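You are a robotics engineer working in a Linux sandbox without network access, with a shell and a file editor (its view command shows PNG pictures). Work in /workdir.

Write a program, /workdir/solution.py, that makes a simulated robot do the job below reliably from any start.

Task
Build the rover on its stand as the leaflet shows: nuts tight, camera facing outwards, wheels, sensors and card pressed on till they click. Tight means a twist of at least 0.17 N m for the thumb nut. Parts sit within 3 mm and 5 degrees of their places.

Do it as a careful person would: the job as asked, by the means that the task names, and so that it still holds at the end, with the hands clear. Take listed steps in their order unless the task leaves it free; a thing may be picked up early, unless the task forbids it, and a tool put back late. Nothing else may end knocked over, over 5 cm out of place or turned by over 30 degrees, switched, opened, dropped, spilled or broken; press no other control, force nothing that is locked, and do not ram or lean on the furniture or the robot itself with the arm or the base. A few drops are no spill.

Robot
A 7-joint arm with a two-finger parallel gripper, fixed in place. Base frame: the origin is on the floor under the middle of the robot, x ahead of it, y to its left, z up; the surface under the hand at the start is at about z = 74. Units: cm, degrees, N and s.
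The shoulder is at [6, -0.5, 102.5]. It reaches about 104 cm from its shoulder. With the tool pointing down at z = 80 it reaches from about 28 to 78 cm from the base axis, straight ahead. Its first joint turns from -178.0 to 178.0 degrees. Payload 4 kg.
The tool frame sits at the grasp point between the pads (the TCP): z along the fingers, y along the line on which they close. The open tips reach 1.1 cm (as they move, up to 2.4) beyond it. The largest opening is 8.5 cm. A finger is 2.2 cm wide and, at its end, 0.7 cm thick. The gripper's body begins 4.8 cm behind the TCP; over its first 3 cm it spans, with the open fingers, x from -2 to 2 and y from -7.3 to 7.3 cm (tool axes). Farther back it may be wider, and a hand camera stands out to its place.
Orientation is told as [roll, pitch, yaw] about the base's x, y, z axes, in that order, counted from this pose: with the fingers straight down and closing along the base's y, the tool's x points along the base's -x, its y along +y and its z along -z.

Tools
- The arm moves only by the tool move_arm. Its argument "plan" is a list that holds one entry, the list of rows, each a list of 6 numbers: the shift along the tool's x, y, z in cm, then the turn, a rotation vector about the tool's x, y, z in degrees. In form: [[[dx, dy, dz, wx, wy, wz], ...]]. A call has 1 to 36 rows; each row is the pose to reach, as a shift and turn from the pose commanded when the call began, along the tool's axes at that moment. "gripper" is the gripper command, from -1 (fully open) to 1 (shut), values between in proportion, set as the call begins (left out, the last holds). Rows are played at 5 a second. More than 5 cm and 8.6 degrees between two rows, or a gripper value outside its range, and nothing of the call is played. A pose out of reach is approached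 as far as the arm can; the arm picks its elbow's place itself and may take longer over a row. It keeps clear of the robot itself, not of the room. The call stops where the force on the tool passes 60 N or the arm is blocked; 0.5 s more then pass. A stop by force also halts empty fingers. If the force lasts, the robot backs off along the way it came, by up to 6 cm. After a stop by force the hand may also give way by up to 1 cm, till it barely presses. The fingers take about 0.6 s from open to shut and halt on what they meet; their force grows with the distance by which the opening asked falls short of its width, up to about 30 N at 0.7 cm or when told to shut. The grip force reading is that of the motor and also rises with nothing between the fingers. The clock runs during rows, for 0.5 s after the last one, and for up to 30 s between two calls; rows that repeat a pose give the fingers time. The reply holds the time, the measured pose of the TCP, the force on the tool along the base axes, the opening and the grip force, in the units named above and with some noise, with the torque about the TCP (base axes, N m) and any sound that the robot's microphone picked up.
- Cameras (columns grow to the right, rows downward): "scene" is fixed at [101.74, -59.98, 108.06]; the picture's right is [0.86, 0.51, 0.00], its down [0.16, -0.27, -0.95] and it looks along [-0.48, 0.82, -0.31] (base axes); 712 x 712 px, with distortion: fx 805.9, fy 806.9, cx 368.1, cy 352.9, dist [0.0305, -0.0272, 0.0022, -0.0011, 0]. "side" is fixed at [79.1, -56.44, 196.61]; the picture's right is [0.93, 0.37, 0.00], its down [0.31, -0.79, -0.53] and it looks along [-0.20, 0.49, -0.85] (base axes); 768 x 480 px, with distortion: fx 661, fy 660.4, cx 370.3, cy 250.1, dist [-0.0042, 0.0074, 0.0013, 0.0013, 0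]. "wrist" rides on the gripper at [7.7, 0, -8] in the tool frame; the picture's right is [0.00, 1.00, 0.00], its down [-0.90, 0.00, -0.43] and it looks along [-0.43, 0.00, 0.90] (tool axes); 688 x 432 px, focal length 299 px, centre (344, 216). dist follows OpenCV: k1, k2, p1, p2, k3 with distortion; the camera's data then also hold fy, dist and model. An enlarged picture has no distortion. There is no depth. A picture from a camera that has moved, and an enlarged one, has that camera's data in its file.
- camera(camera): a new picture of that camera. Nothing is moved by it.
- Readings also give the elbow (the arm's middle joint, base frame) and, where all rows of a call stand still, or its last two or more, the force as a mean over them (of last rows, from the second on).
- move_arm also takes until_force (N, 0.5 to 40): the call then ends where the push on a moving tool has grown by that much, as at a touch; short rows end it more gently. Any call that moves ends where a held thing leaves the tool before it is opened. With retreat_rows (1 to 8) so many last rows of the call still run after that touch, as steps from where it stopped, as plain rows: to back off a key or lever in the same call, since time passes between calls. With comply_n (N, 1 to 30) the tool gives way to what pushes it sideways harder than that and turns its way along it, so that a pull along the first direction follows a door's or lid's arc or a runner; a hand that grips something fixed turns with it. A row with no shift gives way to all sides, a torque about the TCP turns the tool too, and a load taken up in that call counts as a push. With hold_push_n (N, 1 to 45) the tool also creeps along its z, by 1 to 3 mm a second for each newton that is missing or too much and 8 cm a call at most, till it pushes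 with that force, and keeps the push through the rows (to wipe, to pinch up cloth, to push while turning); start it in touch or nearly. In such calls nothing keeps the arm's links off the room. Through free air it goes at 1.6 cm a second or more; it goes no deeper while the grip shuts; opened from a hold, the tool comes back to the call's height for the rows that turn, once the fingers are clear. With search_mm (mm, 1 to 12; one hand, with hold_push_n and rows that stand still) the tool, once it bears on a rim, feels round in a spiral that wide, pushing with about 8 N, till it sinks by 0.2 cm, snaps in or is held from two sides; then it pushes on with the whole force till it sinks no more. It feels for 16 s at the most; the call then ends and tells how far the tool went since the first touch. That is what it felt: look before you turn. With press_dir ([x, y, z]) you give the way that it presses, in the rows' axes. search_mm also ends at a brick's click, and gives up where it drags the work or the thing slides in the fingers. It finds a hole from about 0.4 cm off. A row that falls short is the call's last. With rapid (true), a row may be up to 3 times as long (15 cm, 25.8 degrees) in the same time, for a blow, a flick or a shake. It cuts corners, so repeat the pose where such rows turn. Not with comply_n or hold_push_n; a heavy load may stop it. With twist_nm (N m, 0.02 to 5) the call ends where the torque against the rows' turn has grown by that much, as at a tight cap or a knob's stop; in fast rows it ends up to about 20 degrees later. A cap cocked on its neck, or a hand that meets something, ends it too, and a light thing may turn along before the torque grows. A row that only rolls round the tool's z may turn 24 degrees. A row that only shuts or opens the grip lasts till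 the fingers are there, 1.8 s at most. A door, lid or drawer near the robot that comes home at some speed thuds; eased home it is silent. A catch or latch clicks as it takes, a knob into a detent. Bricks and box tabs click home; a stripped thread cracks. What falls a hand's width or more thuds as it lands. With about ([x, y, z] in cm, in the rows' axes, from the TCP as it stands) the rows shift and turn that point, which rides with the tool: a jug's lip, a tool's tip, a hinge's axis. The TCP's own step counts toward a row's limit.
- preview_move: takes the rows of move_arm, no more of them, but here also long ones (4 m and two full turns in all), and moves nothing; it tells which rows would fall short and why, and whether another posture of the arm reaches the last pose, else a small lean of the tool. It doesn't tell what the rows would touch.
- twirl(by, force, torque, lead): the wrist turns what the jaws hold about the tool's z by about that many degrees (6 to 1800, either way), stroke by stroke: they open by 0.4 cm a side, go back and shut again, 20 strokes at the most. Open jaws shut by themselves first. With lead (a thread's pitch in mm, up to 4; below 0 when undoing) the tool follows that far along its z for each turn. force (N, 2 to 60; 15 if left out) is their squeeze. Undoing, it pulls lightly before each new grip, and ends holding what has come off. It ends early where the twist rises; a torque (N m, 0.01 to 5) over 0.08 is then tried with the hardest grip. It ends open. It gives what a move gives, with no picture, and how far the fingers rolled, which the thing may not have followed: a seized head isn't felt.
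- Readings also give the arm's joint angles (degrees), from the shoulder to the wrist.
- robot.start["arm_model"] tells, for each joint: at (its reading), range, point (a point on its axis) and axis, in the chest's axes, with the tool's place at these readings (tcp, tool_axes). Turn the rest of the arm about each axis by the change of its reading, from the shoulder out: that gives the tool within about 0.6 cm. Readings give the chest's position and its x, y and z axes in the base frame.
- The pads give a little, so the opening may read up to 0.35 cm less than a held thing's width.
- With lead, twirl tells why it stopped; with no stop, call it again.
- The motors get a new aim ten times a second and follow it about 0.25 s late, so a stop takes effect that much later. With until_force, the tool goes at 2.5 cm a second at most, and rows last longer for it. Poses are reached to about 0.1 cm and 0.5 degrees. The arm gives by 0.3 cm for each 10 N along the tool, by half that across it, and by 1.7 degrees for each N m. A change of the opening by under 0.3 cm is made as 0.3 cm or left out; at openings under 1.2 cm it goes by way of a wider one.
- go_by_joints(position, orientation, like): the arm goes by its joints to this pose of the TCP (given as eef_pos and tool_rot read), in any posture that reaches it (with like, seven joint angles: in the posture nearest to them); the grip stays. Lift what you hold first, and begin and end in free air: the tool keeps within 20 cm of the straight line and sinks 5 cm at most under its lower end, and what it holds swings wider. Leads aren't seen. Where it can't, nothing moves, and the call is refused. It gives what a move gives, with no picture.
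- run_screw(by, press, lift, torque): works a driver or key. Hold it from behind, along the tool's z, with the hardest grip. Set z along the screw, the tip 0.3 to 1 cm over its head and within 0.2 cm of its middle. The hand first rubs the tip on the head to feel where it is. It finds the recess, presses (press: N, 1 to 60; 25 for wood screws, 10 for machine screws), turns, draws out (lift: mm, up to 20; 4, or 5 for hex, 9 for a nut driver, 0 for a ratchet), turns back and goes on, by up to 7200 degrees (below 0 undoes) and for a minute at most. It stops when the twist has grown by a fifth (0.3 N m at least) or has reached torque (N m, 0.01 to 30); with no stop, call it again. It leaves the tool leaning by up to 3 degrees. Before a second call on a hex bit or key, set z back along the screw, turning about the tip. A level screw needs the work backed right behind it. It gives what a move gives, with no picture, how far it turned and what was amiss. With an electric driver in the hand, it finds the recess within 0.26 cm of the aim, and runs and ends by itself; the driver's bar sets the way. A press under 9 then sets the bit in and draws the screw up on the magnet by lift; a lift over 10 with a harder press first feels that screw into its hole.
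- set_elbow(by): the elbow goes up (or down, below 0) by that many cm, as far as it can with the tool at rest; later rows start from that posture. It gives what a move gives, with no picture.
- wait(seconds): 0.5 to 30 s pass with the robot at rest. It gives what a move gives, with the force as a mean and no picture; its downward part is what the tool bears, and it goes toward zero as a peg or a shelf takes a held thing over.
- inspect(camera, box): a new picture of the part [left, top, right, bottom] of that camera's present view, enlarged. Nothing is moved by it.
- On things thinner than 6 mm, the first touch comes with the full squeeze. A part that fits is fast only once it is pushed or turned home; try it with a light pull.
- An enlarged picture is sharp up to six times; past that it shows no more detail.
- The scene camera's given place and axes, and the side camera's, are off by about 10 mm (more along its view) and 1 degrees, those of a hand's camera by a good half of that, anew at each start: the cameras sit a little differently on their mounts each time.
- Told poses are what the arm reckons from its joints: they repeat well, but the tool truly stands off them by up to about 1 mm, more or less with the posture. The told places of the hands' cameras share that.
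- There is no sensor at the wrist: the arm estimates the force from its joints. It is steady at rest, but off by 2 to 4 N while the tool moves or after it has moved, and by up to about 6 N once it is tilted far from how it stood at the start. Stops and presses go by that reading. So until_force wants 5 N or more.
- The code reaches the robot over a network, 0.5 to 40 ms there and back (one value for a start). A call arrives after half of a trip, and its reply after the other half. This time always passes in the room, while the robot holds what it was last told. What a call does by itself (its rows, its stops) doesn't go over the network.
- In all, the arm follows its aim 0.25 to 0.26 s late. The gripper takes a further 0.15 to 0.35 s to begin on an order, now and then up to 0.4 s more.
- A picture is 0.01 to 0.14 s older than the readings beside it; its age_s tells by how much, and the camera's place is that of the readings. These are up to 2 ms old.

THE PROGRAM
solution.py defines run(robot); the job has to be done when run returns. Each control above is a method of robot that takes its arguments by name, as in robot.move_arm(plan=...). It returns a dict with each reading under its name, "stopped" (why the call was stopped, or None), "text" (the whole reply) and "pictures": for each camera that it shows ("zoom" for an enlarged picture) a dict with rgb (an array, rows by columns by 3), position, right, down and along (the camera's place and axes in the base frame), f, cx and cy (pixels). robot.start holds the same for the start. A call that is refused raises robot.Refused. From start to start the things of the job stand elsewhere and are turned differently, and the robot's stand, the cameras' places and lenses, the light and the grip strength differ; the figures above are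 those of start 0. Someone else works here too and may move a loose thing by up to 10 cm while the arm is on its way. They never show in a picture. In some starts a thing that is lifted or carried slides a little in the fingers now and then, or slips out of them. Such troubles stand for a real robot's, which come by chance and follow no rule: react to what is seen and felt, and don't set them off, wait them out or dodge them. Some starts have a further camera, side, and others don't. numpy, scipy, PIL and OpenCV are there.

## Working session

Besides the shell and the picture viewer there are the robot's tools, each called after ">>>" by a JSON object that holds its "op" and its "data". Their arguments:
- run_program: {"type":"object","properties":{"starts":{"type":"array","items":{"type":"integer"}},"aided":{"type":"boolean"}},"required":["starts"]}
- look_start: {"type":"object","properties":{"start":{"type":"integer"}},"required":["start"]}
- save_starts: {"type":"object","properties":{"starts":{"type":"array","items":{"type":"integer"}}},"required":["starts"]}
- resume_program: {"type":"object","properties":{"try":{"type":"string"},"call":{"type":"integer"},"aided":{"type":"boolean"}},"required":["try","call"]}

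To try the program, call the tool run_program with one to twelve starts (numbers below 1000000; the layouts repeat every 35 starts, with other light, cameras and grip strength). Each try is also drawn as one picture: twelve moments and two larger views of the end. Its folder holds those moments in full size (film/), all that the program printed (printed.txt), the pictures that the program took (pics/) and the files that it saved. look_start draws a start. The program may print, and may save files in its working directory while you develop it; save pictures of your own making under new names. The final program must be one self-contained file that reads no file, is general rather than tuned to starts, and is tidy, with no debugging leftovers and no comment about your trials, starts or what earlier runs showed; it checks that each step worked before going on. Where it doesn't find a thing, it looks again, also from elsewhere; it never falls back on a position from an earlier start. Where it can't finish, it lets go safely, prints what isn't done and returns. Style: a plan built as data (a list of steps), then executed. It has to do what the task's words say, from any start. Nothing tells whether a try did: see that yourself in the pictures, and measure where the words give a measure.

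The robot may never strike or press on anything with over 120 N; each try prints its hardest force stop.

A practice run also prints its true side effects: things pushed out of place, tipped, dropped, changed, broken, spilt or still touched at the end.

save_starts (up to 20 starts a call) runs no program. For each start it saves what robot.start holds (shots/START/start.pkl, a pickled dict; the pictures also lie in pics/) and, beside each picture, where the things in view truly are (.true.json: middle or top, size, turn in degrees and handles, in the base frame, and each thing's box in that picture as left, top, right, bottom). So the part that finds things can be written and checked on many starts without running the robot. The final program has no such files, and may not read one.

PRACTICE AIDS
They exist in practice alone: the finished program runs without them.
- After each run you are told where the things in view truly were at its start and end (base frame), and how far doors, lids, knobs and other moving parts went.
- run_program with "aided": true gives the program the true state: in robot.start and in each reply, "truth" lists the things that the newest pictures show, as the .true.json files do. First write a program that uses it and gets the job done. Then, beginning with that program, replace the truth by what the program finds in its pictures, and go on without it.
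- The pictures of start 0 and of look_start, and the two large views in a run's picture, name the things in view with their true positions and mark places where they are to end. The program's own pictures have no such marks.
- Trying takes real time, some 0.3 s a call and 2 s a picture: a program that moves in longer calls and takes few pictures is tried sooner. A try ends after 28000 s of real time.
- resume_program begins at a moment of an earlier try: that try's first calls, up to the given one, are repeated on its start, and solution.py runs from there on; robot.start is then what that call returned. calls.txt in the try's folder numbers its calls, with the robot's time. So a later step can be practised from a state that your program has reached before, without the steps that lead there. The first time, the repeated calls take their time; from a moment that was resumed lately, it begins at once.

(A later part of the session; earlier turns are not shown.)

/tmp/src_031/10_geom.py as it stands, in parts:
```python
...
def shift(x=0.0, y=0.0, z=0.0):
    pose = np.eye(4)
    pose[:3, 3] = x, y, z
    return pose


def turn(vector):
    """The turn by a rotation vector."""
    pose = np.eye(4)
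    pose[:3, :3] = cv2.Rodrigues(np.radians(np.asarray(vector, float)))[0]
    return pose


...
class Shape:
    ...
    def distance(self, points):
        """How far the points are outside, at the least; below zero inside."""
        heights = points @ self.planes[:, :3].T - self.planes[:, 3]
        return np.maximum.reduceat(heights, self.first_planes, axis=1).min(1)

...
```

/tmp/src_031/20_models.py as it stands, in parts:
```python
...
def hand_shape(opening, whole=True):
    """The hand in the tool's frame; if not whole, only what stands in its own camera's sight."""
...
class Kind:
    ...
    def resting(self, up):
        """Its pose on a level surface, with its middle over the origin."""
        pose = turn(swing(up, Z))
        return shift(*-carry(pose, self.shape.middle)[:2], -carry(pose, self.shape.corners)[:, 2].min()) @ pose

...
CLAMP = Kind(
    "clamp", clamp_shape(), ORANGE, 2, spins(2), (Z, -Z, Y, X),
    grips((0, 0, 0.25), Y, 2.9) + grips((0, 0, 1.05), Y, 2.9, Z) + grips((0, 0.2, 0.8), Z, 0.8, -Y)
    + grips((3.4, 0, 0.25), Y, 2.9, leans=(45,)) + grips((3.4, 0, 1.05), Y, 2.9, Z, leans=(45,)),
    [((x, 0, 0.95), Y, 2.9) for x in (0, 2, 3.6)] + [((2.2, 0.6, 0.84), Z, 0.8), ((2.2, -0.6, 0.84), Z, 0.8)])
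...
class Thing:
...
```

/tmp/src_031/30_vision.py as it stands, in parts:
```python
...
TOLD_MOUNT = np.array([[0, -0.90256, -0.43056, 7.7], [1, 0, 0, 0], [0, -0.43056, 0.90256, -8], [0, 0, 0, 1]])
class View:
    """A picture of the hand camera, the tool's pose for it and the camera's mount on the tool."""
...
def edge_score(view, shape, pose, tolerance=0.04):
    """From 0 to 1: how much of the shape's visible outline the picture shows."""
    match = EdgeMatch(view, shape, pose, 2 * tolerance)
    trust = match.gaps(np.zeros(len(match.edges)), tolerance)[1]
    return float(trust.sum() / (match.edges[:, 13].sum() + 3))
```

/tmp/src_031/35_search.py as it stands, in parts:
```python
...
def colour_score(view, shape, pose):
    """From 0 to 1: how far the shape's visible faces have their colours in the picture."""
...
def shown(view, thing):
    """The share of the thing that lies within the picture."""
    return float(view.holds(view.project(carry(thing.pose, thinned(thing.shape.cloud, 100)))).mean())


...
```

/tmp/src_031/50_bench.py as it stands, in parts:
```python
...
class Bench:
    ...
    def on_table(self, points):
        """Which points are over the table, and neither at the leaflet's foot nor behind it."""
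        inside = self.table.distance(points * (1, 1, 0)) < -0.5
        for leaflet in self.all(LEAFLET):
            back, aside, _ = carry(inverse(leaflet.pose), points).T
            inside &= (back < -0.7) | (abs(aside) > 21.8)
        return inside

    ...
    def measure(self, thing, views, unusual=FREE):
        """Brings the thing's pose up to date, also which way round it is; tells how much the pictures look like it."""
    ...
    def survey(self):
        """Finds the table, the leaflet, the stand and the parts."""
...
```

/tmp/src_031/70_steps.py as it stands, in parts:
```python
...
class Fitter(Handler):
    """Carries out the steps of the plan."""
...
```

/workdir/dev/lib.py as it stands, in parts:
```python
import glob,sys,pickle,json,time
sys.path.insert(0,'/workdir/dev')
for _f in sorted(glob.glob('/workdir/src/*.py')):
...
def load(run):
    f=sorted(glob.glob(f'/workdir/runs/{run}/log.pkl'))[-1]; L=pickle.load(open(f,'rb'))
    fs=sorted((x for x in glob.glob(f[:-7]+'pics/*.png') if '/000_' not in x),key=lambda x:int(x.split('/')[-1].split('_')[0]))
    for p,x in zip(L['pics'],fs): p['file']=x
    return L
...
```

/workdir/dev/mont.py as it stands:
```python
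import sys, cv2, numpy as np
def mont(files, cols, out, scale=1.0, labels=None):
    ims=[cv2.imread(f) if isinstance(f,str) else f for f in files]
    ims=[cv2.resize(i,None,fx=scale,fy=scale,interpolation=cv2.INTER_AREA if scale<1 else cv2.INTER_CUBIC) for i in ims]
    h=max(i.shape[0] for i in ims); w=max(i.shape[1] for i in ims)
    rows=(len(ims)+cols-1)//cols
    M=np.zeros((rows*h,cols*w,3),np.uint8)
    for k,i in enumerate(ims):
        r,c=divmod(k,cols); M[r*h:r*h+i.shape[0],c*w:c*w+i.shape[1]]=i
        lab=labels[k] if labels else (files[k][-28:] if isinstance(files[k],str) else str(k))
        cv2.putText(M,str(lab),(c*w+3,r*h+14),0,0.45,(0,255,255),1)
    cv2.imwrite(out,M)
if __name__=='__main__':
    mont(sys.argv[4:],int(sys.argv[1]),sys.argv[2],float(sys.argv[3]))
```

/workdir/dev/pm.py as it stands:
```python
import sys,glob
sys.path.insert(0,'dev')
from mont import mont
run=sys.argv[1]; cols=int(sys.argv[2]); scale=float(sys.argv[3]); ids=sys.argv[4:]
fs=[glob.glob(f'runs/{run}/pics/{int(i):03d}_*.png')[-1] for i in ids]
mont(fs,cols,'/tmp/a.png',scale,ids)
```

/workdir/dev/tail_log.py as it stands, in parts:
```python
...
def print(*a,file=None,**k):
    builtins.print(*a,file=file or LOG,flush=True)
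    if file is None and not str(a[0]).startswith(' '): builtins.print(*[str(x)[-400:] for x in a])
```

View /tmp/a.png

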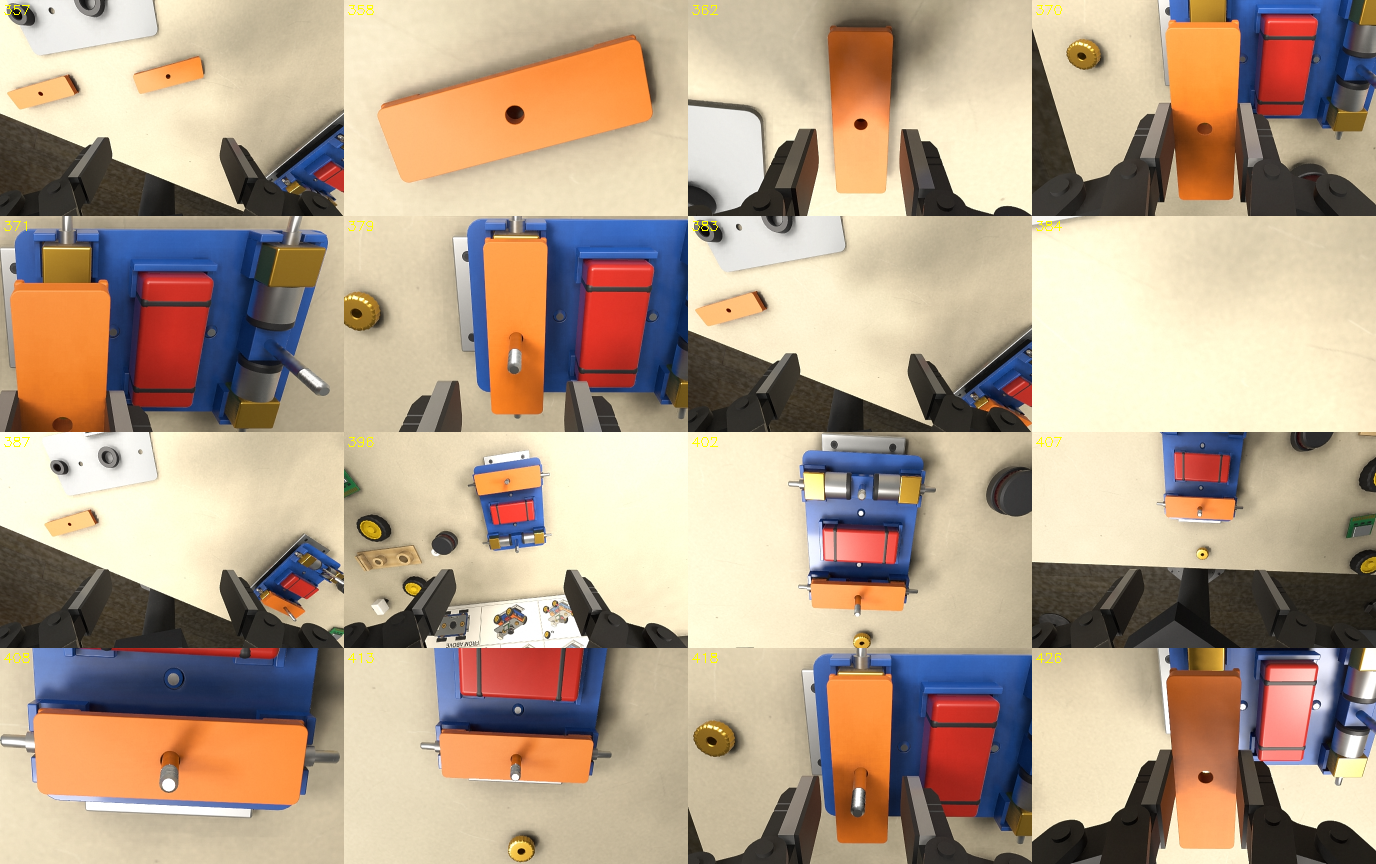

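```bash
cd /workdir && cat src/35_search.py
```

```text
# ---------------------------------------------------------------- finding things

def looked_up(maps, which, pixels):
    columns, rows = np.moveaxis(np.rint(pixels).astype(int), -1, 0)
    return maps[which, rows.clip(0, maps.shape[1] - 1), columns.clip(0, maps.shape[2] - 1)]


def colour_score(view, shape, pose):
    """From 0 to 1: how far the shape's visible faces have their colours in the picture."""
    faces = view.faces_of(shape, pose)
    colours = faces[:, 6].astype(int)
    weights = np.bincount(colours)[colours] ** -0.5
    pixels = view.project(carry(pose, faces[:, :3]))
    hits = looked_up(view.colours, colours, pixels) | looked_up(view.colours, GLARE, pixels) & (colours != DARK)
    return float(weights @ hits / (weights.sum() + 0.1))


def shown(view, thing):
    """The share of the thing that lies within the picture."""
    return float(view.holds(view.project(carry(thing.pose, thinned(thing.shape.cloud, 100)))).mean())


def in_sight(view, thing, others=()):
    """The share of the thing that lies within the picture, hidden neither by its screens nor by the others."""
    points, eye = thinned(thing.cloud, 60), view.camera[:3, 3]
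    screens = view.screens + [(other.shape, other.pose) for other in others]
    hidden = [shape.hides(carry(inverse(pose), points), carry(inverse(pose), eye)) for shape, pose in screens]
    return float(np.mean(view.holds(view.project(points)) & ~np.any(hidden, 0)))


def likeness(views, thing):
    """From 0 to 1: how much the pictures look like the thing."""
    shares = np.array([shown(view, thing) for view in views]) ** 2
    scores = [edge_score(view, thing.shape, thing.pose) * colour_score(view, thing.shape, thing.pose) if share else 0
              for view, share in zip(views, shares)]
    return float(shares @ scores / (shares.sum() + 0.01))


def evidence(views, thing):
    """The likeness, cut down where little of the thing is in sight."""
    return likeness(views, thing) * min(1, np.mean([in_sight(view, thing) for view in views]) / 0.55)


def refitted(views, thing, usual=LYING, unusual=FREE):
    """The thing as the pictures show it; it is given the unusual freedom only if that fits clearly better."""
    tries = [Thing(thing.kind, fit(views, thing.shape, thing.pose, usual, (0.6, 0.3, 0.15, 0.07)))]
    tries += [Thing(thing.kind, fit(views, thing.shape, tries[0].pose, unusual, (reach, 0.3, 0.15, 0.07)))
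              for reach in (0.3, 0.7) if unusual]
    scores = [likeness(views, guess) for guess in tries]
    best = int(np.argmax(np.array(scores) - 0.08 * (np.arange(len(tries)) > 0)))
    pose = tries[best].pose
    if len(thing.kind.symmetries) > 4:
        pose = pose @ turn(Z * -step_between(np.eye(4), inverse(thing.pose) @ pose)[5])
    return pose, scores[best]


def coarse_mask(view, mask, level, known, allowed):
    """The mask at a quarter of its size, where it shows neither known things nor forbidden places; and its pixels."""
    mask = cv2.resize(mask.astype(np.float32), None, fx=0.25, fy=0.25, interpolation=cv2.INTER_AREA)
    pixels = 4 * np.indices(mask.shape[::-1]).T + 1.5
    for shape, pose in [(thing.shape, thing.pose) for thing in known] + view.screens:
        for piece in shape.pieces:
            corners = np.rint(view.project(carry(pose, piece)) / 4 - 0.4).astype(np.int32)
            cv2.fillConvexPoly(mask, cv2.convexHull(corners), 0)
    return mask * allowed(view.on_level(pixels.reshape(-1, 2), level)).reshape(mask.shape), pixels


def patches(mask):
    """The borders of the mask's solid patches, the largest first."""
    mask = cv2.morphologyEx((mask > 0.5).astype(np.uint8), cv2.MORPH_OPEN, np.ones((5, 5)))
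    borders = cv2.findContours(mask, cv2.RETR_EXTERNAL, cv2.CHAIN_APPROX_NONE)[0]
    return [border[:, 0] for border in sorted(borders, key=cv2.contourArea, reverse=True)]


def front_edge(border, width):
    """A frame on the longest straight stretch of the border's near half, with x pointing away from the robot."""
    stretches = []
    for yaw in heading(border.mean(0)) + np.arange(-50, 50, 0.5):
        frame = shift(*border.mean(0)) @ turn(Z * yaw)
        back, aside, _ = carry(inverse(frame), border).T
        stretch, depth = max(((aside[abs(back - depth) < width], depth) for depth in np.linspace(back.min(), 0, 150)),
                             key=lambda entry: len(entry[0]))
        stretches.append((len(stretch), frame @ shift(depth, np.median(stretch))))
    return max(stretches, key=lambda entry: entry[0])[1]


def table_in(views, level):
    """A tall box over the table top, if that shows."""
    borders = [(view, border) for view in views for border in patches(view.colours[TABLE])[:1]]
    if sum(view.holds(border).sum() for view, border in borders) < 100:
        return None
    rim = np.vstack([view.on_level(border, level) for view, border in borders])
    within = np.concatenate([view.holds(border) for view, border in borders])
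    frame = front_edge(rim[within], 0.5)
    back, aside, _ = carry(inverse(frame), rim).T
    return Shape(500).prism(between(0, back.max(), *np.percentile(aside[back > 0], (1, 99))), -500, 500, TABLE, frame)


def find_leaflet(view, level, allowed):
    """The leaflet, if it shows: a large patch that covers the table, with its straight foot in front."""
    feet = []
    for bare in (view.colours[TABLE], view.colours[TABLE] & ~view.colours[GLARE]):
        mask, pixels = coarse_mask(view, ~bare, level, [], allowed)
        feet += [front_edge(view.on_level(pixels[rim[:, 1], rim[:, 0]], level), 0.7) for rim in patches(mask)[:3]]
    guesses = [Thing(LEAFLET, fit([view], LEAFLET.shape, foot @ shift(y=y), LYING, (2, 1, 0.5)))
               for foot in feet for y in (-6, -3, 0, 3, 6)]
    guesses.sort(key=lambda guess: -likeness([view], guess))
    return [guess for guess in guesses[:1] if likeness([view], guess) > 0.15]


def seeds(view, kind, level, known, allowed):
    """Places over the level where the picture has much of the kind's colour, with how much."""
    height = level + 1.3 * min(kind.shape.middle[2], 2)
    scale = view.focal / norm(view.on_level(view.size / 2, height) - view.camera[:3, 3]) / 4
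    mask, pixels = coarse_mask(view, view.colours[kind.colour], level, known, allowed)
    radius = kind.shape.radius * scale
    mask, around = (cv2.GaussianBlur(mask, (0, 0), k * radius, borderType=cv2.BORDER_CONSTANT) for k in (0.25, 1.5))
    mask *= 1 - 0.6 * around
    for _ in range(12):
        _, most, _, pixel = cv2.minMaxLoc(mask)
        if most > 0.2:
            cv2.circle(mask, pixel, int(0.9 * radius) + 1, 0, -1)
            yield most, view, view.on_level(pixels[pixel[::-1]], height)


def rough_scores(view, edges, faces, pose, width, pixels_of):
    """How well a shape's samples suit the picture to within so many pixels, at each place that pixels_of gives."""
    across = view.outline(edges, pose)[1]
    ways = np.rint(np.arctan2(across[:, 1], across[:, 0]) * 8 / np.pi).astype(int) % 8
    by_edges = looked_up(view.widened_ridges(round(width)), ways, pixels_of(carry(pose, edges[:, :3])))
    by_colour = looked_up(view.colours, faces[:, 6].astype(int), pixels_of(carry(pose, faces[:, :3])))
    return by_edges @ edges[:, 13] / (255 * edges[:, 13].sum()) * by_colour.mean(1)


def matches_near(view, kind, up, spot, level, most=3):
    """The likeliest resting poses round a spot, by trying a grid of places and turns."""
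    shape, pitch = kind.shape, kind.shape.radius / 9
    grid = np.c_[np.mgrid[-6:7, -6:7].reshape(2, -1).T * pitch, np.zeros(169)]
    width = 0.6 * pitch * view.focal / norm(spot - view.camera[:3, 3])
    repeats = sum(np.allclose(symmetry[:3, :3] @ up, up) for symmetry in kind.symmetries)
    found = []
    for yaw in range(0, 360 // repeats, 15 if repeats > 4 else 10):
        pose = shift(*spot[:2], level) @ turn(Z * yaw) @ kind.resting(up)
        edges, faces = view.edges_of(shape, pose, 160), view.faces_of(shape, pose, 90)
        if len(edges) >= 10 and len(faces) >= 3:
            scores = rough_scores(view, edges, faces, pose, width, lambda points: view.project(points + grid[:, None]))
            found.append((scores.max(), yaw, shift(*grid[scores.argmax()]) @ pose))
    chosen = []
    for score, yaw, pose in sorted(found, key=lambda entry: -entry[0]):
        if score > 0.2 and all(abs(wrapped((yaw - other) * repeats)) > 25 * repeats for other, _ in chosen):
            chosen.append((yaw, pose))
    reaches = np.geomspace(1.5 * pitch, max(0.15, 0.2 * pitch), 3)
    return [Thing(kind, fit([view], shape, pose, LYING, reaches)) for _, pose in chosen[:most]]


def clashes(thing, others):
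    """Whether the thing would share its room with one of the others."""
    points = carry(thing.pose, thinned(thing.shape.cloud, 150))
    return any(norm(thing.middle - other.middle) < thing.shape.radius + other.shape.radius
               and np.mean([other.distance(points - Z * drop) < 0.15 for drop in (0, 0.5, 1, 2)], 1).max() > 0.25
               for other in others)


def search(views, kind, count, level, known, allowed, ups, least):
    """Up to count things of a kind, at allowed places and apart from the known things; the likeliest first."""
    spots = [seed for view in views for seed in seeds(view, kind, level, known, allowed)]
    scored, found = [], []
    for _, view, spot in sorted(spots, key=lambda seed: -seed[0])[:14 + 6 * count]:
        for thing in (thing for up in ups for thing in matches_near(view, kind, up, spot, level)):
            if likeness([view], thing) > 0.7 * least and allowed(thing.middle[None])[0]:
                others = [other for other in views if other is view or shown(other, thing) > 0.7]
                scores = [likeness([other], Thing(kind, fit([other], kind.shape, thing.pose))) for other in others]
                scored.append((np.mean(scores) * max(shown(other, thing) for other in others) ** 0.3, thing))
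    for score, thing in sorted(scored, key=lambda entry: -entry[0]):
        if score > least and len(found) < count and not clashes(thing, known + found):
            found.append(thing)
    return found


def glimpses(view, kind, height, known):
    """Rough poses at about that height, any way up, in which the picture may show a new thing; with their scores."""
    shape, eye, middle = kind.shape, view.camera[:3, 3], view.on_level(view.size / 2, height)
    explained = np.zeros(view.rgb.shape[:2], np.uint8)
    for thing in known:
        columns, rows = np.rint(view.outline(view.edges_of(thing.shape, thing.pose, 3000), thing.pose)[0]).astype(int).T
        explained[rows, columns] = 1
    view = copy.copy(view)
    view.screens, view.ridges = [], view.ridges * (1 - cv2.dilate(explained, np.ones((5, 5))))
    pitch = shape.radius / 8 * view.focal / norm(middle - eye)
    spots = np.mgrid[:view.size[0]:pitch, :view.size[1]:pitch].reshape(2, -1).T
    promise = np.stack([cv2.blur(np.float32(mask), (round(9 * pitch),) * 2)
                        for mask in (view.colours[kind.colour], view.ridges.max(0) > 100)])
    promise = looked_up(promise, 0, spots).clip(0, 0.3) * looked_up(promise, 1, spots)
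    offsets = spots[np.argsort(-promise)[:min(600, np.count_nonzero(promise > 0.003))]] - view.size / 2
    for aspect in kind.aspects if len(offsets) else ():
        facing = turn(swing(aspect, eye - middle)) @ shift(*-shape.middle)
        poses = [shift(*middle) @ turn(unit(eye - middle) * angle) @ facing for angle in range(0, 360, 12)]
        edges, faces = view.edges_of(shape, poses[0], 110), view.faces_of(shape, poses[0], 50)
        scores = np.array([rough_scores(view, edges, faces, pose, 0.7 * pitch,
                                        lambda points: view.project(points) + offsets[:, None]) for pose in poses])
        for best in np.argsort(-scores.max(1))[:3]:
            place = view.on_level(view.size / 2 + offsets[scores[best].argmax()], height)
            yield scores[best].max(), shift(*eye) @ turn(swing(middle - eye, place - eye)) @ shift(*-eye) @ poses[best]


def rests(thing, level, known):
    """Whether the thing lies on the table or on known things, without sinking into them."""
    clearance = min([thing.cloud[:, 2].min() - level] + [other.distance(thing.cloud).min() for other in known]
                    + [thing.distance(np.vstack([other.cloud, other.middle])).min()
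                       for other in known if other.kind is thing.kind])
    return -0.3 < clearance < 0.5


def find_tumbled(views, kind, level, known, least=0.3):
    """A thing of the kind that may lean on others or lie on them, if the pictures show one."""
    screened = [copy.copy(view) for view in views]
    for view in screened:
        view.screens = view.screens + [(thing.shape, thing.pose) for thing in known if shown(view, thing)]
    found = []
    for view in views:
        rough = [glimpse for height in (1.5, 5.5, 9.5) for glimpse in glimpses(view, kind, level + height, known)]
        reaches = np.geomspace(0.25 * kind.shape.radius, 0.12, 4)
        guesses = [Thing(kind, fit([view], kind.shape, pose, FREE, reaches))
                   for _, pose in sorted(rough, key=lambda glimpse: -glimpse[0])[:60]]
        for guess in sorted(guesses, key=lambda guess: -likeness([view], guess))[:8]:
            others = [other for other in screened if shown(other, guess) > 0.5] or [view]
            ray = unit(guess.middle - view.camera[:3, 3])
            tries = [Thing(kind, fit(others, kind.shape, shift(*ray * depth) @ guess.pose, FREE, (0.6, 0.3, 0.2, 0.1)))
                     for depth in (-1.5, 0, 1.5)]
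            found += [(evidence(others, thing), thing) for thing in tries if rests(thing, level, known)]
        found.sort(key=lambda entry: -entry[0])
        if found and found[0][0] > least + 0.15:
            break
    return [thing for score, thing in found[:1] if score > least]
```

```bash
cd /workdir && cat src/30_vision.py
```

```text
# ---------------------------------------------------------------- fitting models to pictures

TOLD_MOUNT = np.array([[0, -0.90256, -0.43056, 7.7], [1, 0, 0, 0], [0, -0.43056, 0.90256, -8], [0, 0, 0, 1]])


class View:
    """A picture of the hand camera, the tool's pose for it and the camera's mount on the tool."""

    def __init__(self, picture, mount, cast=None):
        self.rgb = picture["rgb"]
        self.focal, self.centre = picture["f"], np.array([picture["cx"], picture["cy"]]) - 0.5
        self.size = np.array(self.rgb.shape[1::-1])
        told = shift(*picture["position"])
        told[:3, :3] = Rotation.from_matrix(np.c_[picture["right"], picture["down"], picture["along"]]).as_matrix()
        self.tool, self.mount = told @ inverse(TOLD_MOUNT), mount
        self.screens = []  # (shape, pose) of what may stand in the way of the sight
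        tones = np.log(self.smoothed() + 30)
        vivid = 1.7 * tones - 0.7 * tones.mean(2, keepdims=True)
        self.slopes = [cv2.Sobel(vivid, cv2.CV_32F, dx, 1 - dx, scale=1 / 8) for dx in (1, 0)]
        self.grain = max(0.004, float(np.median(np.linalg.norm(self.slopes[0][::4, ::4], axis=2))))
        self.cast = cast or self.table_hue()

    def smoothed(self):
        return cv2.GaussianBlur(self.rgb.astype(np.float32), (0, 0), 0.8)

    def hues(self):
        """Warmth, greenness and brightness of each pixel."""
        red, green, blue = cv2.split(np.log(self.smoothed() + 8))
        return red - blue, green - (red + blue) / 2, np.maximum(np.maximum(red, green), blue)

    def table_hue(self):
        """Warmth and greenness of the table, the warmest large bright surface; all colours are judged by it."""
        warm, green, bright = self.hues()
        lit = (bright > np.percentile(bright, 90) - 0.5) & (self.rgb.max(2) < 250)
        counts, warmths = np.histogram(warm[lit], np.arange(-0.3, 0.7, 0.02))
        beige = lit & (abs(warm - warmths[:-1][counts >= 0.3 * counts.max()].max()) < 0.06)
        return (float(np.median(warm[beige])), float(np.median(green[beige]))) if beige.any() else (0.2, 0.04)

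    def colours(self):
        """For each of the kit's colours, the pixels that may have it."""
        warm, green, bright = self.hues()
        warm, green, bright = warm - self.cast[0], green - self.cast[1], bright - np.percentile(bright, 80)
        washed = cv2.inRange(self.smoothed(), (249, 249, 190), (256, 256, 234)) > 0  # the table, overexposed
        grey = (warm > -0.4) & (warm < -0.06) & (abs(green + 0.03) < 0.07)
        dark = (bright < -0.95) & (abs(warm + 0.1) < 0.6) & (green < 0.12) | grey & (bright < -0.3)
        return np.stack([
            warm < -0.38,
            (green < -0.13) & (warm > 0.1),
            (warm > 0.5) & (green > -0.1) & (green < 0.17 * warm),
            (warm > 0.15) & (green > 0.1) & (green > 0.19 * warm) & (green < 0.8 * warm),
            (green > 0.1) & (green > warm + 0.1),
            dark,
            grey & (bright > -0.85),
            grey | dark,
            (warm > 0.1) & (warm < 0.65) & (abs(green) < 0.2 * warm) & (bright > -0.9),
            (abs(warm) < 0.075) & (abs(green) < 0.04) & (bright > -0.85) | washed,
            (abs(warm) < 0.4) & (abs(green + 0.05) < 0.1) & (bright > -1.7),
            (self.rgb > 245).sum(2) > 1,
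        ])

    def ridges(self):
        """For eight directions across an edge, how clearly each pixel lies on such an edge, from 0 to 255."""
        by_x, by_y = self.slopes
        xx, xy, yy = (by_x * by_x).sum(2), (by_x * by_y).sum(2), (by_y * by_y).sum(2)
        angles = np.arange(8, dtype=np.float32) * np.float32(np.pi / 8)
        steep = [np.sqrt(abs(xx * c * c + 2 * xy * c * s + yy * s * s)) for c, s in zip(np.cos(angles), np.sin(angles))]
        clears = (np.maximum(steep[k] - 1.5 * steep[k - 4] - self.grain, 0) for k in range(8))
        return np.stack([(255 * clear / (clear + 4 * self.grain + 0.016)).astype(np.uint8) for clear in clears])

    @functools.lru_cache(maxsize=3)
    def widened_ridges(self, radius):
        square = np.ones((2 * radius + 1,) * 2, np.uint8)
        return np.stack([cv2.blur(cv2.dilate(ridge, square), (radius | 1,) * 2) for ridge in self.ridges])

    @property
    def camera(self):
        return self.tool @ self.mount

    def pixels(self, seen):
        """Pixels of points that are told in the camera's frame."""
        return self.centre + self.focal * seen[..., :2] / np.maximum(seen[..., 2:], 0.5)

    def project(self, points):
        return self.pixels(carry(inverse(self.camera), points))

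    def on_level(self, pixels, height):
        """Where the rays of the pixels meet a level plane."""
        flat = (np.asarray(pixels, float) - self.centre) / self.focal
        rays = np.concatenate([flat, np.ones_like(flat[..., :1])], -1) @ self.camera[:3, :3].T
        return self.camera[:3, 3] + rays * (height - self.camera[2, 3]) / np.minimum(rays[..., 2:], -0.05)

    def holds(self, pixels, border=2):
        return ((pixels > border) & (pixels < self.size - 1 - border)).all(-1)

    def sees(self, shape, pose, points):
        """Which of the shape's own points are in the picture and not hidden."""
        eye, placed = self.camera[:3, 3], carry(pose, points)
        seen = self.holds(self.project(placed))
        seen[seen] = ~shape.hides(points[seen], carry(inverse(pose), eye))
        for screen, screen_pose in self.screens:
            back = inverse(screen_pose)
            seen[seen] = ~screen.hides(carry(back, placed[seen]), carry(back, eye), margin=0.04)
        return seen

    def edges_of(self, shape, pose, most=700):
        edges = shape.edges
        sight = unit(carry(inverse(pose), self.camera[:3, 3]) - edges[:, :3])
        first, second = (edges[:, 6:9] * sight).sum(1), (edges[:, 9:12] * sight).sum(1)
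        edges = thinned(edges[np.where(edges[:, 12] > 0, first * second < 0, np.maximum(first, second) > 0.1)], most)
        return edges[self.sees(shape, pose, edges[:, :3])]

    def faces_of(self, shape, pose, most=300):
        faces = shape.faces
        sight = unit(carry(inverse(pose), self.camera[:3, 3]) - faces[:, :3])
        faces = thinned(faces[(faces[:, 3:6] * sight).sum(1) > 0.35], most)
        faces[(faces[:, 6] == PALE) & (faces[:, 3:6] @ pose[2, :3] < 0.7), 6] = SHEEN  # lit by what is near
        return faces[self.sees(shape, pose, faces[:, :3] + 0.05 * faces[:, 3:6])]

    def outline(self, edges, pose):
        """Pixels of edge samples and the picture's directions across them."""
        pixels = self.project(carry(pose, edges[:, :3]))
        along = unit(self.project(carry(pose, edges[:, :3] + 0.01 * edges[:, 3:6])) - pixels)
        return pixels, along[:, ::-1] * (1, -1)


def thinned(rows, most):
    return rows if len(rows) <= most else rows[np.linspace(0, len(rows) - 1, most).astype(int)]


def sampled(image, pixels):
    grid = pixels.astype(np.float32)
    return cv2.remap(image, grid[..., 0], grid[..., 1], cv2.INTER_LINEAR, borderMode=cv2.BORDER_REPLICATE)


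class EdgeMatch:
    """For each visible edge sample of a posed shape, the picture's edges within reach of it."""

    def __init__(self, view, shape, pose, reach):
        self.view, self.edges = view, view.edges_of(shape, pose)
        if not len(self.edges):
            self.edges = shape.edges[:1] * np.r_[np.ones(13), 0]
        self.scale = view.focal / max(3.0, carry(inverse(view.camera) @ pose, shape.middle)[2])
        self.origins, self.across = view.outline(self.edges, pose)
        span = int(np.clip(reach * self.scale, 3, 40)) + 1
        steps = np.arange(-span, span + 1)
        line = self.origins[:, None] + steps[:, None] * self.across[:, None]
        aside = 1.3 * (self.across[:, ::-1] * (1, -1))[:, None]
        by_x, by_y = (sum(sampled(slope, line + k * aside) for k in (-1, 0, 1)) / 3 for slope in view.slopes)
        cos, sin = self.across[:, :1, None], self.across[:, 1:, None]
        steep = np.linalg.norm(by_x * cos + by_y * sin, axis=2)
        askew = np.linalg.norm(by_x * sin - by_y * cos, axis=2)[:, 1:-1]
        before, here, after = steep[:, :-2], steep[:, 1:-1], steep[:, 2:]
        clear = np.maximum(here - 1.5 * askew - view.grain, 0) * ((here >= before) & (here > after))
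        places = steps[1:-1] + np.clip((after - before) / (2 * (2 * here - before - after) + 1e-9), -0.5, 0.5)
        best = np.argsort(-clear, axis=1)[:, :3]
        clear = np.take_along_axis(clear, best, 1)
        self.places = np.take_along_axis(places, best, 1)
        self.strengths = clear / (clear + 2 * view.grain + 0.008)

    def offsets(self, in_camera):
        """How far the samples have moved across their edges, for a pose told in the camera's frame."""
        return ((self.view.pixels(carry(in_camera, self.edges[:, :3])) - self.origins) * self.across).sum(1)

    def gaps(self, offsets, tolerance):
        """The way to each sample's likeliest edge, in pixels, and the trust in it."""
        gaps = self.places - offsets[:, None]
        trust = self.strengths * np.exp(-0.5 * (gaps / max(0.9, tolerance * self.scale)) ** 2)
        pick = np.arange(len(gaps)), trust.argmax(1)
        return gaps[pick], trust[pick] * self.edges[:, 13]


def adjust(matches, in_cameras, values, spreads, tolerances):
    """Robust least squares over values, expected near zero; in_cameras(values) gives each match's pose."""
    def offsets(at):
        return [match.offsets(pose) for match, pose in zip(matches, in_cameras(at))]

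    prior = np.diag(1 / np.square(spreads))
    base = np.concatenate(offsets(values))
    rates = np.stack([(np.concatenate(offsets(values + step)) - base) / 1e-3
                      for step in 1e-3 * np.eye(len(values))], 1)
    for tolerance in tolerances:
        gaps, trust = np.concatenate([match.gaps(now, tolerance) for match, now in zip(matches, offsets(values))], 1)
        weighted = rates.T * trust * 0.1
        values = values + np.linalg.solve(weighted @ rates + prior, weighted @ gaps - prior @ values)
    return values


LYING = (3, 3, 0.003, 0.02, 0.02, 30)  # spreads of a pose's six values
FREE = (3, 3, 3, 30, 30, 30)
SEATED = (0.1, 0.1, 0.03, 0.02, 0.02, 0.3)
GRIPPED = (0.3, 0.1, 0.002, 0.1, 0.1, 1)  # these two in the tool's frame
SLIDING = (1, 0.1, 1, 1, 10, 3)


def fit(views, shape, pose, spreads=LYING, reaches=(0.4, 0.2, 0.08)):
    """The pose near the given one whose edges agree best with the pictures."""
    centred, back = pose @ shift(*shape.middle), shift(*-shape.middle)
    cameras = [inverse(view.camera) for view in views]
    step = np.zeros(6)
    for reach in reaches:
        matches = [EdgeMatch(view, shape, nudged(centred, step) @ back, reach) for view in views]
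        step = adjust(matches, lambda at: [camera @ nudged(centred, at) @ back for camera in cameras],
                      step, spreads, reach * np.array([0.6, 0.6, 0.45, 0.35, 0.25, 0.25]))
    return nudged(centred, step) @ back


def edge_score(view, shape, pose, tolerance=0.04):
    """From 0 to 1: how much of the shape's visible outline the picture shows."""
    match = EdgeMatch(view, shape, pose, 2 * tolerance)
    trust = match.gaps(np.zeros(len(match.edges)), tolerance)[1]
    return float(trust.sum() / (match.edges[:, 13].sum() + 3))
```

```bash
cd /workdir && cat src/40_arm.py; cat dev/l12.py | head -40; ls dev
```

```text
# ---------------------------------------------------------------- the arm

POINTING_DOWN = np.diag([-1.0, 1.0, -1.0, 1.0])
FULL_OPENING = 8.5
STEEPEST = 62  # the most that the tool leans


class Trouble(Exception):
    """Something did not go as planned; it may be tried again."""


class Arm:
    """Moves the tool to poses of the base frame, and takes the hand camera's pictures."""

    def __init__(self, robot):
        self.robot, self.reply = robot, robot.start
        joints = np.array(robot.start["arm_model"]["point"])
        self.shoulder = np.r_[joints[0, :2], joints[1, 2]] + robot.start["chest position"]
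        self.upper_arm, self.forearm = norm(joints[3] - joints[1]), norm(joints[5] - joints[3])
        self.hand = norm(joints[5] - robot.start["arm_model"]["tcp"])
        self.whole_picture = robot.start["pictures"]["wrist"]
        self.mount, self.cast = TOLD_MOUNT, None
        self.bias = np.zeros(3)  # the tool's place as the pictures tell it, less its reading
        self.aim = self.pose
        self.twist = self.polar(self.pose)[3]
        self.clicks = 0

    @property
    def pose(self):
        pose = shift(*(self.reply["eef_pos"] + self.bias))
        pose[:3, :3] = Rotation.from_euler("xyz", self.reply["tool_rot"], degrees=True).as_matrix()
        return pose @ POINTING_DOWN

    @property
    def opening(self):
        return self.reply["grip_width"]

    @property
    def is_contorted(self):
        """Whether the elbow has swung far aside or the wrist has rolled over."""
        return np.abs(self.reply["joint angles"])[[2, 4]].max() > 70

    def polar(self, pose):
        """Radius, bearing and height about the shoulder, the wrist's twist, and the tool's lean."""
        out, lean = pose[:3, 3] - self.shoulder, swing(-Z, pose[:3, 2])
        bearing = heading(out)
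        twist = wrapped(heading((turn(-lean) @ pose)[:3, 0]) - bearing)
        return np.r_[norm(out[:2]), bearing, pose[2, 3], twist, carry(turn(-Z * bearing), lean)[:2]]

    def from_polar(self, radius, bearing, height, twist=0.0, lean_left=0.0, lean_in=0.0):
        return (shift(*self.shoulder[:2], height) @ turn(Z * bearing) @ shift(radius)
                @ turn((lean_left, lean_in, 0)) @ turn(Z * (twist + 180)) @ POINTING_DOWN)

    def slack(self, pose):
        """About how many cm the pose lies inside what the arm reaches with its elbow up."""
        wrist = pose[:3, 3] - self.hand * pose[:3, 2] - self.shoulder
        span = norm(wrist)
        slack = min(self.upper_arm + self.forearm - 0.8 - span, span - 27)
        if slack < 0:
            return slack
        along = (span ** 2 + self.upper_arm ** 2 - self.forearm ** 2) / (2 * span)
        upward = unit(Z - wrist * wrist[2] / span ** 2)
        elbow = along * wrist / span + np.sqrt(self.upper_arm ** 2 - along ** 2) * upward
        return min(slack, (110 - angle_between(wrist - elbow, pose[:3, 2])) / 3)

    def call(self, control, aim=None, **arguments):
        """Runs a control of the robot and keeps track of the pose that it is told to hold."""
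        try:
            self.reply = getattr(self.robot, control)(**arguments)
        except self.robot.Refused as refusal:
            raise Trouble(f"{control} was refused: {refusal}") from refusal
        self.aim = self.pose if aim is None or self.reply["stopped"] else aim
        distance, angle = apart(self.pose, self.aim)
        if (distance > 0.2 or angle > 1) and "until_force" not in arguments and norm(self.reply["contact_force"]) < 8:
            self.aim = self.pose
        self.twist += wrapped(self.polar(self.aim)[3] - self.twist)
        self.clicks += any(sound in str(self.reply.get("heard")) for sound in ("snap", "click"))
        return self.reply

    def follow(self, poses, opening=None, **options):
        """Plays the poses as rows; tells whether the last one was reached."""
        if opening is not None:
            options["gripper"] = float(np.clip(1 - 2 * opening / FULL_OPENING, -1, 1))
        for first in range(0, len(poses), 20):
            chunk, back = poses[first:first + 20], inverse(self.aim)
            rows = [step_between(np.eye(4), back @ pose).tolist() for pose in chunk]
            self.call("move_arm", chunk[-1], plan=[rows], **options)
            distance, angle = apart(self.pose, chunk[-1])
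            if self.reply["stopped"] or distance > 0.8 or angle > 3:
                return False
        return True

    def line(self, goal, pace=3.0, settle=0, **options):
        """Goes straight to the goal, by at most pace cm a row."""
        step = step_between(self.aim, goal)
        count = int(max(norm(step[:3]) / pace, norm(step[3:]) / 7)) + 1
        return self.follow([nudged(self.aim, step * min(1, (k + 1) / count)) for k in range(count + settle)], **options)

    def push(self, goal, pace, force):
        """Goes towards the goal till the push has grown by the force, and ends without pressing."""
        self.line(goal, pace, until_force=force)
        if not self.reply["stopped"] and apart(self.pose, self.aim)[0] > 0.2:
            self.follow([self.pose] * 2)

    def trim(self, goal, within, way=np.zeros(3)):
        """Takes out the little by which the tool stands off the goal; along the way it doesn't matter."""
        for _ in range(2):
            error = step_between(self.pose, goal)
            if norm(error[:3] - way * (way @ error[:3])) < within and norm(error[3:]) < 0.6:
                break
            self.follow([nudged(self.aim, 0.6 * error)] * 2)
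        if apart(self.pose, goal)[0] < 0.2:
            self.aim = goal

    def arc(self, start, goal, pace):
        """Poses on a way round the shoulder that keeps the wrist's twist within its range."""
        first, last = self.polar(start), self.polar(goal)
        first[3] = self.twist + wrapped(first[3] - self.twist)
        if abs(last[3]) > 165 and abs(first[3] - last[3]) > 300:
            last[3] -= 360 * np.sign(last[3])
        fine = [self.from_polar(*values) for values in np.linspace(first, last, 21)]
        count = int(20 * np.max([np.divide(apart(*pair), (pace, 7.5)) for pair in zip(fine, fine[1:])])) + 1
        return [self.from_polar(*values) for values in np.linspace(first, last, count + 1)[1:]]

    def unwind(self, bearing, height):
        """Goes by the joints to a pose that looks out over the table, with the elbow upright."""
        for aside in (0, 7, -7, 15, -15):
            goal = self.from_polar(42, bearing + aside, height, 0, 0, -38)
            angles = Rotation.from_matrix((goal @ POINTING_DOWN)[:3, :3]).as_euler("xyz", degrees=True)
            with contextlib.suppress(Trouble):
                self.call("go_by_joints", goal, position=(goal[:3, 3] - self.bias).tolist(),
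                          orientation=angles.tolist(), like=[bearing, 15, 0, 90, 0, 60, 0])
                self.twist = self.polar(self.aim)[3]
                return
        raise Trouble("the arm can't be brought into its usual posture")

    def grip(self, opening):
        self.follow([self.aim] * 3, opening)

    def look(self, points=None, margin=1.0):
        """A picture, enlarged to the given points and a margin round them."""
        if points is None:
            picture = self.robot.camera(camera="wrist")["pictures"]["wrist"]
        else:
            whole = self.whole_picture
            size = np.array(whole["rgb"].shape[1::-1])
            seen = carry(inverse(self.pose @ self.mount), points)
            depths = np.maximum(seen[:, 2:], 4)
            low, high = ((whole["f"] * (seen[:, :2] + side * margin) / depths + (whole["cx"], whole["cy"]))
                         .clip(0, size) for side in BOTH)
            low, high = low.min(0), high.max(0)
            half = size / 2 * np.clip(((high - low) / size).max(), 0.2, 1)
            middle = ((low + high) / 2).clip(half, size - half)
            box = np.r_[middle - half, middle + half].round().astype(int).tolist()
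            picture = self.robot.inspect(camera="wrist", box=box)["pictures"]["zoom"]
        view = View(picture, self.mount, self.cast)
        drift = view.tool[:3, 3] - self.pose[:3, 3]
        self.bias, self.aim = self.bias + drift, shift(*drift) @ self.aim
        view.screens.append((hand_shape(round(self.opening, 1), whole=False), view.tool))
        return view

from lib import *
KIND['leaflet']=LEAFLET; n=0; R=[]
for d in sorted(glob.glob('/workdir/runs/02[89]*')+glob.glob('/workdir/runs/03*')):
    run=d.split('/')[-1]
    L=load(run); seen=set()
    for i,f in enumerate(L['fits']):
        if f['who']=='grasp' and tuple(f['pics']) not in seen:
            seen.add(tuple(f['pics'])); v=view_of(L['pics'][f['pics'][-1]])
            v.screens+=[(KIND[m].shape,p) for m,p in f['things'] if shown(v,Thing(KIND[m],p))]
            t=Thing(KIND[f['kind']],f['after']); a,s=in_sight(v,t),likeness([v],t); n+=1
            if a<.55 or s<.3: print(run[-3:],i,f['kind'][:3],round(a,2),round(s,2),end=' | ')
print(n)
base0.py
build.sh
c1.py
calib0.py
d1.py
d2.py
d3.py
d4.py
d5.py
d6.py
d7.py
df2.py
dimfit.py
e1.py
ed.py
flips.py
fm.py
g1.py
g2.py
l1.py
l10.py
l11.py
l12.py
l2.py
l3.py
l4.py
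l5.py
l6.py
l7.py
l8.py
l9.py
lg.sh
lib.py
m1.py
m2.py
m3.py
m4.py
m5.py
m6.py
mock.py
mont.py
mv.sh
names.py
pm.py
scores.py
st1.py
state.py
sv.py
t1.py
t2.py
tail_a.py
tail_b.py
tail_log.py
tail_survey.py
tb.py
v7.py
v8.py
why.py
```

```bash
cd /workdir && cat dev/lib.py; cat > dev/raw.py <<'E'
from lib import *
import json
from PIL import Image
def pic(run,i):
    f=sorted(glob.glob(f'/workdir/runs/{run}/pics/{i:03d}_*.json'))[-1]
    d=json.load(open(f)); d['rgb']=np.array(Image.open(f[:-4]+'png').convert('RGB')); return d
def ids(run):
    return sorted({int(f.split('/')[-1].split('_')[0]) for f in glob.glob(f'/workdir/runs/{run}/pics/*.json')})[1:]
class FakeArm(Arm):
    def __init__(s,run):
        s.run=run; s.ids=ids(run); s.mount,s.cast=TOLD_MOUNT,None; s.shoulder=np.array([6,-.5,102.5]); s.reply={'grip_width':8.5,'eef_pos':np.array([40,40,100.]),'tool_rot':[0,0,0]}; s.bias=np.zeros(3)
    def unwind(s,*a): pass
    def grip(s,*a): pass
    def view(s,i,opening=8.5):
        v=View(pic(s.run,i),s.mount,s.cast); v.screens.append((hand_shape(opening,whole=False),v.tool)); return v
    def look(s,*a): return s.view(s.ids.pop(0))
def bench(run):
    b=Fitter(FakeArm(run)); b.travel=lambda g:None; b.survey(); return b
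def show(b):
    for t in b.things: print(t.kind.name,np.round(t.middle,1),end='; ')
    print()
E
cat > /tmp/r1.py <<'E'
import sys; sys.path.insert(0,'/workdir/dev')
from raw import *
b=bench('031_start182'); show(b)
print(b.arm.cast,[np.round(p,1) for p in b.table.pieces])
P=np.array([[5.3,68,74.6]]); print(b.on_table(P),b.table.distance(P*(1,1,0)))
for i in (129,159,164,383,387):
    v=b.arm.view(i); t=Thing(CLAMP,shift(5.3,68,b.level)@turn(Z*90)@CLAMP.resting(Z))
    for yaw in (0,90):
        t=Thing(CLAMP,shift(5.3,68,b.level)@turn(Z*yaw)@CLAMP.resting(Z))
        s=b.measure(t,[v],None); print(i,yaw,round(shown(v,t),2),round(s,2),round(edge_score(v,t.shape,t.pose),2),round(colour_score(v,t.shape,t.pose),2),np.round(t.middle,1))
E
python /tmp/r1.py; python dev/pm.py 031_start182 4 0.5 129 137 151 159 160 161 164 165 167 170 172 176
```

```text
import glob,sys,pickle,json,time
sys.path.insert(0,'/workdir/dev')
for _f in sorted(glob.glob('/workdir/src/*.py')):
    exec(compile(open(_f).read(),_f,'exec'),globals())
from mont import mont
np.set_printoptions(precision=3,suppress=True,linewidth=160)
def overlay(view,items,k=1.0,col=(0,255,0)):
    im=cv2.resize(view.rgb[...,::-1],None,fx=k,fy=k,interpolation=cv2.INTER_CUBIC)
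    for shape,pose in items:
        e=view.edges_of(shape,pose,3000)
        if not len(e): continue
        px,n=view.outline(e,pose); px=(px+.5)*k-.5
        for p in px: cv2.circle(im,(int(p[0]*16),int(p[1]*16)),10,col,-1,cv2.LINE_AA,4)
    return im
def ortho(view,pose,z,xr,yr,k=50):
    xs=np.arange(xr[0],xr[1],1/k); ys=np.arange(yr[1],yr[0],-1/k)
    P=np.stack([*np.meshgrid(xs,ys),np.full((len(ys),len(xs)),z)],-1)
    px=view.project(carry(pose,P)).astype(np.float32)
    im=cv2.remap(view.rgb[...,::-1].copy(),px[...,0],px[...,1],cv2.INTER_CUBIC); o=im.copy()
    for x in range(int(np.ceil(xr[0])),int(xr[1])+1):
        u=int(round((x-xr[0])*k)); cv2.line(o,(u,0),(u,len(ys)),(0,255,0),1); cv2.putText(o,str(x),(u+2,len(ys)-3),0,.4,(0,0,255)); cv2.putText(im,str(x),(u+2,len(ys)-3),0,.4,(0,0,255))
    for y in range(int(np.ceil(yr[0])),int(yr[1])+1):
        u=int(round((yr[1]-y)*k)); cv2.line(o,(0,u),(len(xs),u),(0,255,0),1); cv2.putText(o,str(y),(2,u-2),0,.4,(0,0,255)); cv2.putText(im,str(y),(2,u-2),0,.4,(0,0,255))
    return cv2.addWeighted(im,.75,o,.25,0)
def truth_poses(n,when=None):
    """name -> list of poses from the truth of layout n"""
    t=json.load(open(f'/workdir/shots/{n%35}/pics/000_wrist.true.json'))['things']; out={}
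    for th in t:
        nm={'rover chassis':'chassis','gear motor':'motor','battery pack':'battery','motor clamp':'clamp','deck spacer':'spacer','rover deck':'deck','rover wheel':'wheel','thumb nut':'nut'}[th['name']]
        out.setdefault(nm,[]).append(shift(*th['centre'][:2],74)@turn(Z*th['yaw']))
    return out
def painted(v):
    cols={TABLE:(90,140,90),DARK:(40,40,40),WOOD:(60,110,160),PALE:(255,255,255),BLUE:(255,0,0),RED:(0,0,255),ORANGE:(0,128,255),YELLOW:(0,255,255),GREEN:(0,255,0)}
    im=np.zeros_like(v.rgb); im[:]=(200,0,200)
    for c,b in cols.items(): im[v.colours[c]>0]=b
    return im
def load(run):
    f=sorted(glob.glob(f'/workdir/runs/{run}/log.pkl'))[-1]; L=pickle.load(open(f,'rb'))
    fs=sorted((x for x in glob.glob(f[:-7]+'pics/*.png') if '/000_' not in x),key=lambda x:int(x.split('/')[-1].split('_')[0]))
    for p,x in zip(L['pics'],fs): p['file']=x
    return L
def rgb_of(p):
    return cv2.imdecode(p['png'],1) if 'png' in p else cv2.imread(p['file'])[...,::-1].copy()
def view_of(p,mount=None):
    cam=p['tool']@TOLD_MOUNT
    v=View(dict(rgb=rgb_of(p),f=p['f'],cx=p['centre'][0]+.5,cy=p['centre'][1]+.5,position=cam[:3,3],right=cam[:3,0],down=cam[:3,1],along=cam[:3,2]),p['mount'] if mount is None else mount,p['cast'])
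    v.screens.append((hand_shape(round(p['opening'],1),False),v.tool)); return v
KIND={k.name:k for k in KINDS}
class FakeRobot:
    start=pickle.load(open('/workdir/shots/0/start.pkl','rb'))
def bench_of(L,things=None):
    b=Fitter(Arm(FakeRobot)); b.level=L['level']; b.table=Shape(500).prism(L['table'][:4,:2],-500,500,TABLE); b.arm.mount=L['mount']; b.arm.cast=L['cast']
    KIND['leaflet']=LEAFLET
    b.things=[Thing(KIND[t[0]],*t[1:]) for t in (things or L['things'])]; return b
stand [46.4 43.6 75.8]; leaflet [74.3 61.4 87.8]; chassis [30.3 55.7 77.2]; deck [16.1 76.2 74.9]; clamp [63.5 47.9 74.7]; clamp [38.9 44.5 74.7]; battery [39.  69.7 75.2]; wheel [59.9  7.1 75. ]; wheel [76.6  0.7 75. ]; wheel [67.2 23.4 75. ]; wheel [77.2 36.1 75. ]; wooden rest [73.1 28.  75. ]; card [61.9 16.  74.6]; motor [59.6 27.  75.2]; motor [52.7 36.2 75.2]; motor [49.7 19.2 75.2]; motor [48.7 27.4 75.2]; lidar [55.6 41.8 76.1]; thumb nut [53.7 51.7 74.7]; thumb nut [35.9 31.9 74.7]; camera [87.7 31.6 75.7]; spacer [68.2  9.3 75. ]; spacer [64.2 36.  75. ]; 
(0.23983192443847656, 0.04908418655395508) [array([[  36.7,  121.7, -425.9],
       [ -11.7,   73.8, -425.9],
       [  76.1,  -14.9, -425.9],
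       [ 124.5,   33. , -425.9],
       [  36.7,  121.7,  574.1],
       [ -11.7,   73.8,  574.1],
       [  76.1,  -14.9,  574.1],
       [ 124.5,   33. ,  574.1]])]
[ True] [-8.01]
129 0 1.0 0.32 0.37 0.87 [ 5.1 68.1 74.7]
129 90 1.0 0.02 0.04 0.36 [ 5.3 67.8 74.7]
159 0 0.87 0.07 0.71 0.1 [ 5.2 67.9 74.7]
159 90 0.89 0.04 0.09 0.39 [ 5.2 67.9 74.7]
164 0 1.0 0.07 0.7 0.09 [ 5.2 67.9 74.7]
164 90 1.0 0.03 0.08 0.43 [ 5.2 67.9 74.7]
383 0 1.0 0.06 0.66 0.09 [ 5.2 67.9 74.7]
383 90 1.0 0.01 0.09 0.13 [ 5.2 67.9 74.7]
387 0 1.0 0.05 0.6 0.08 [ 5.2 67.9 74.7]
387 90 1.0 0.04 0.08 0.5 [ 5.2 67.9 74.7]
```

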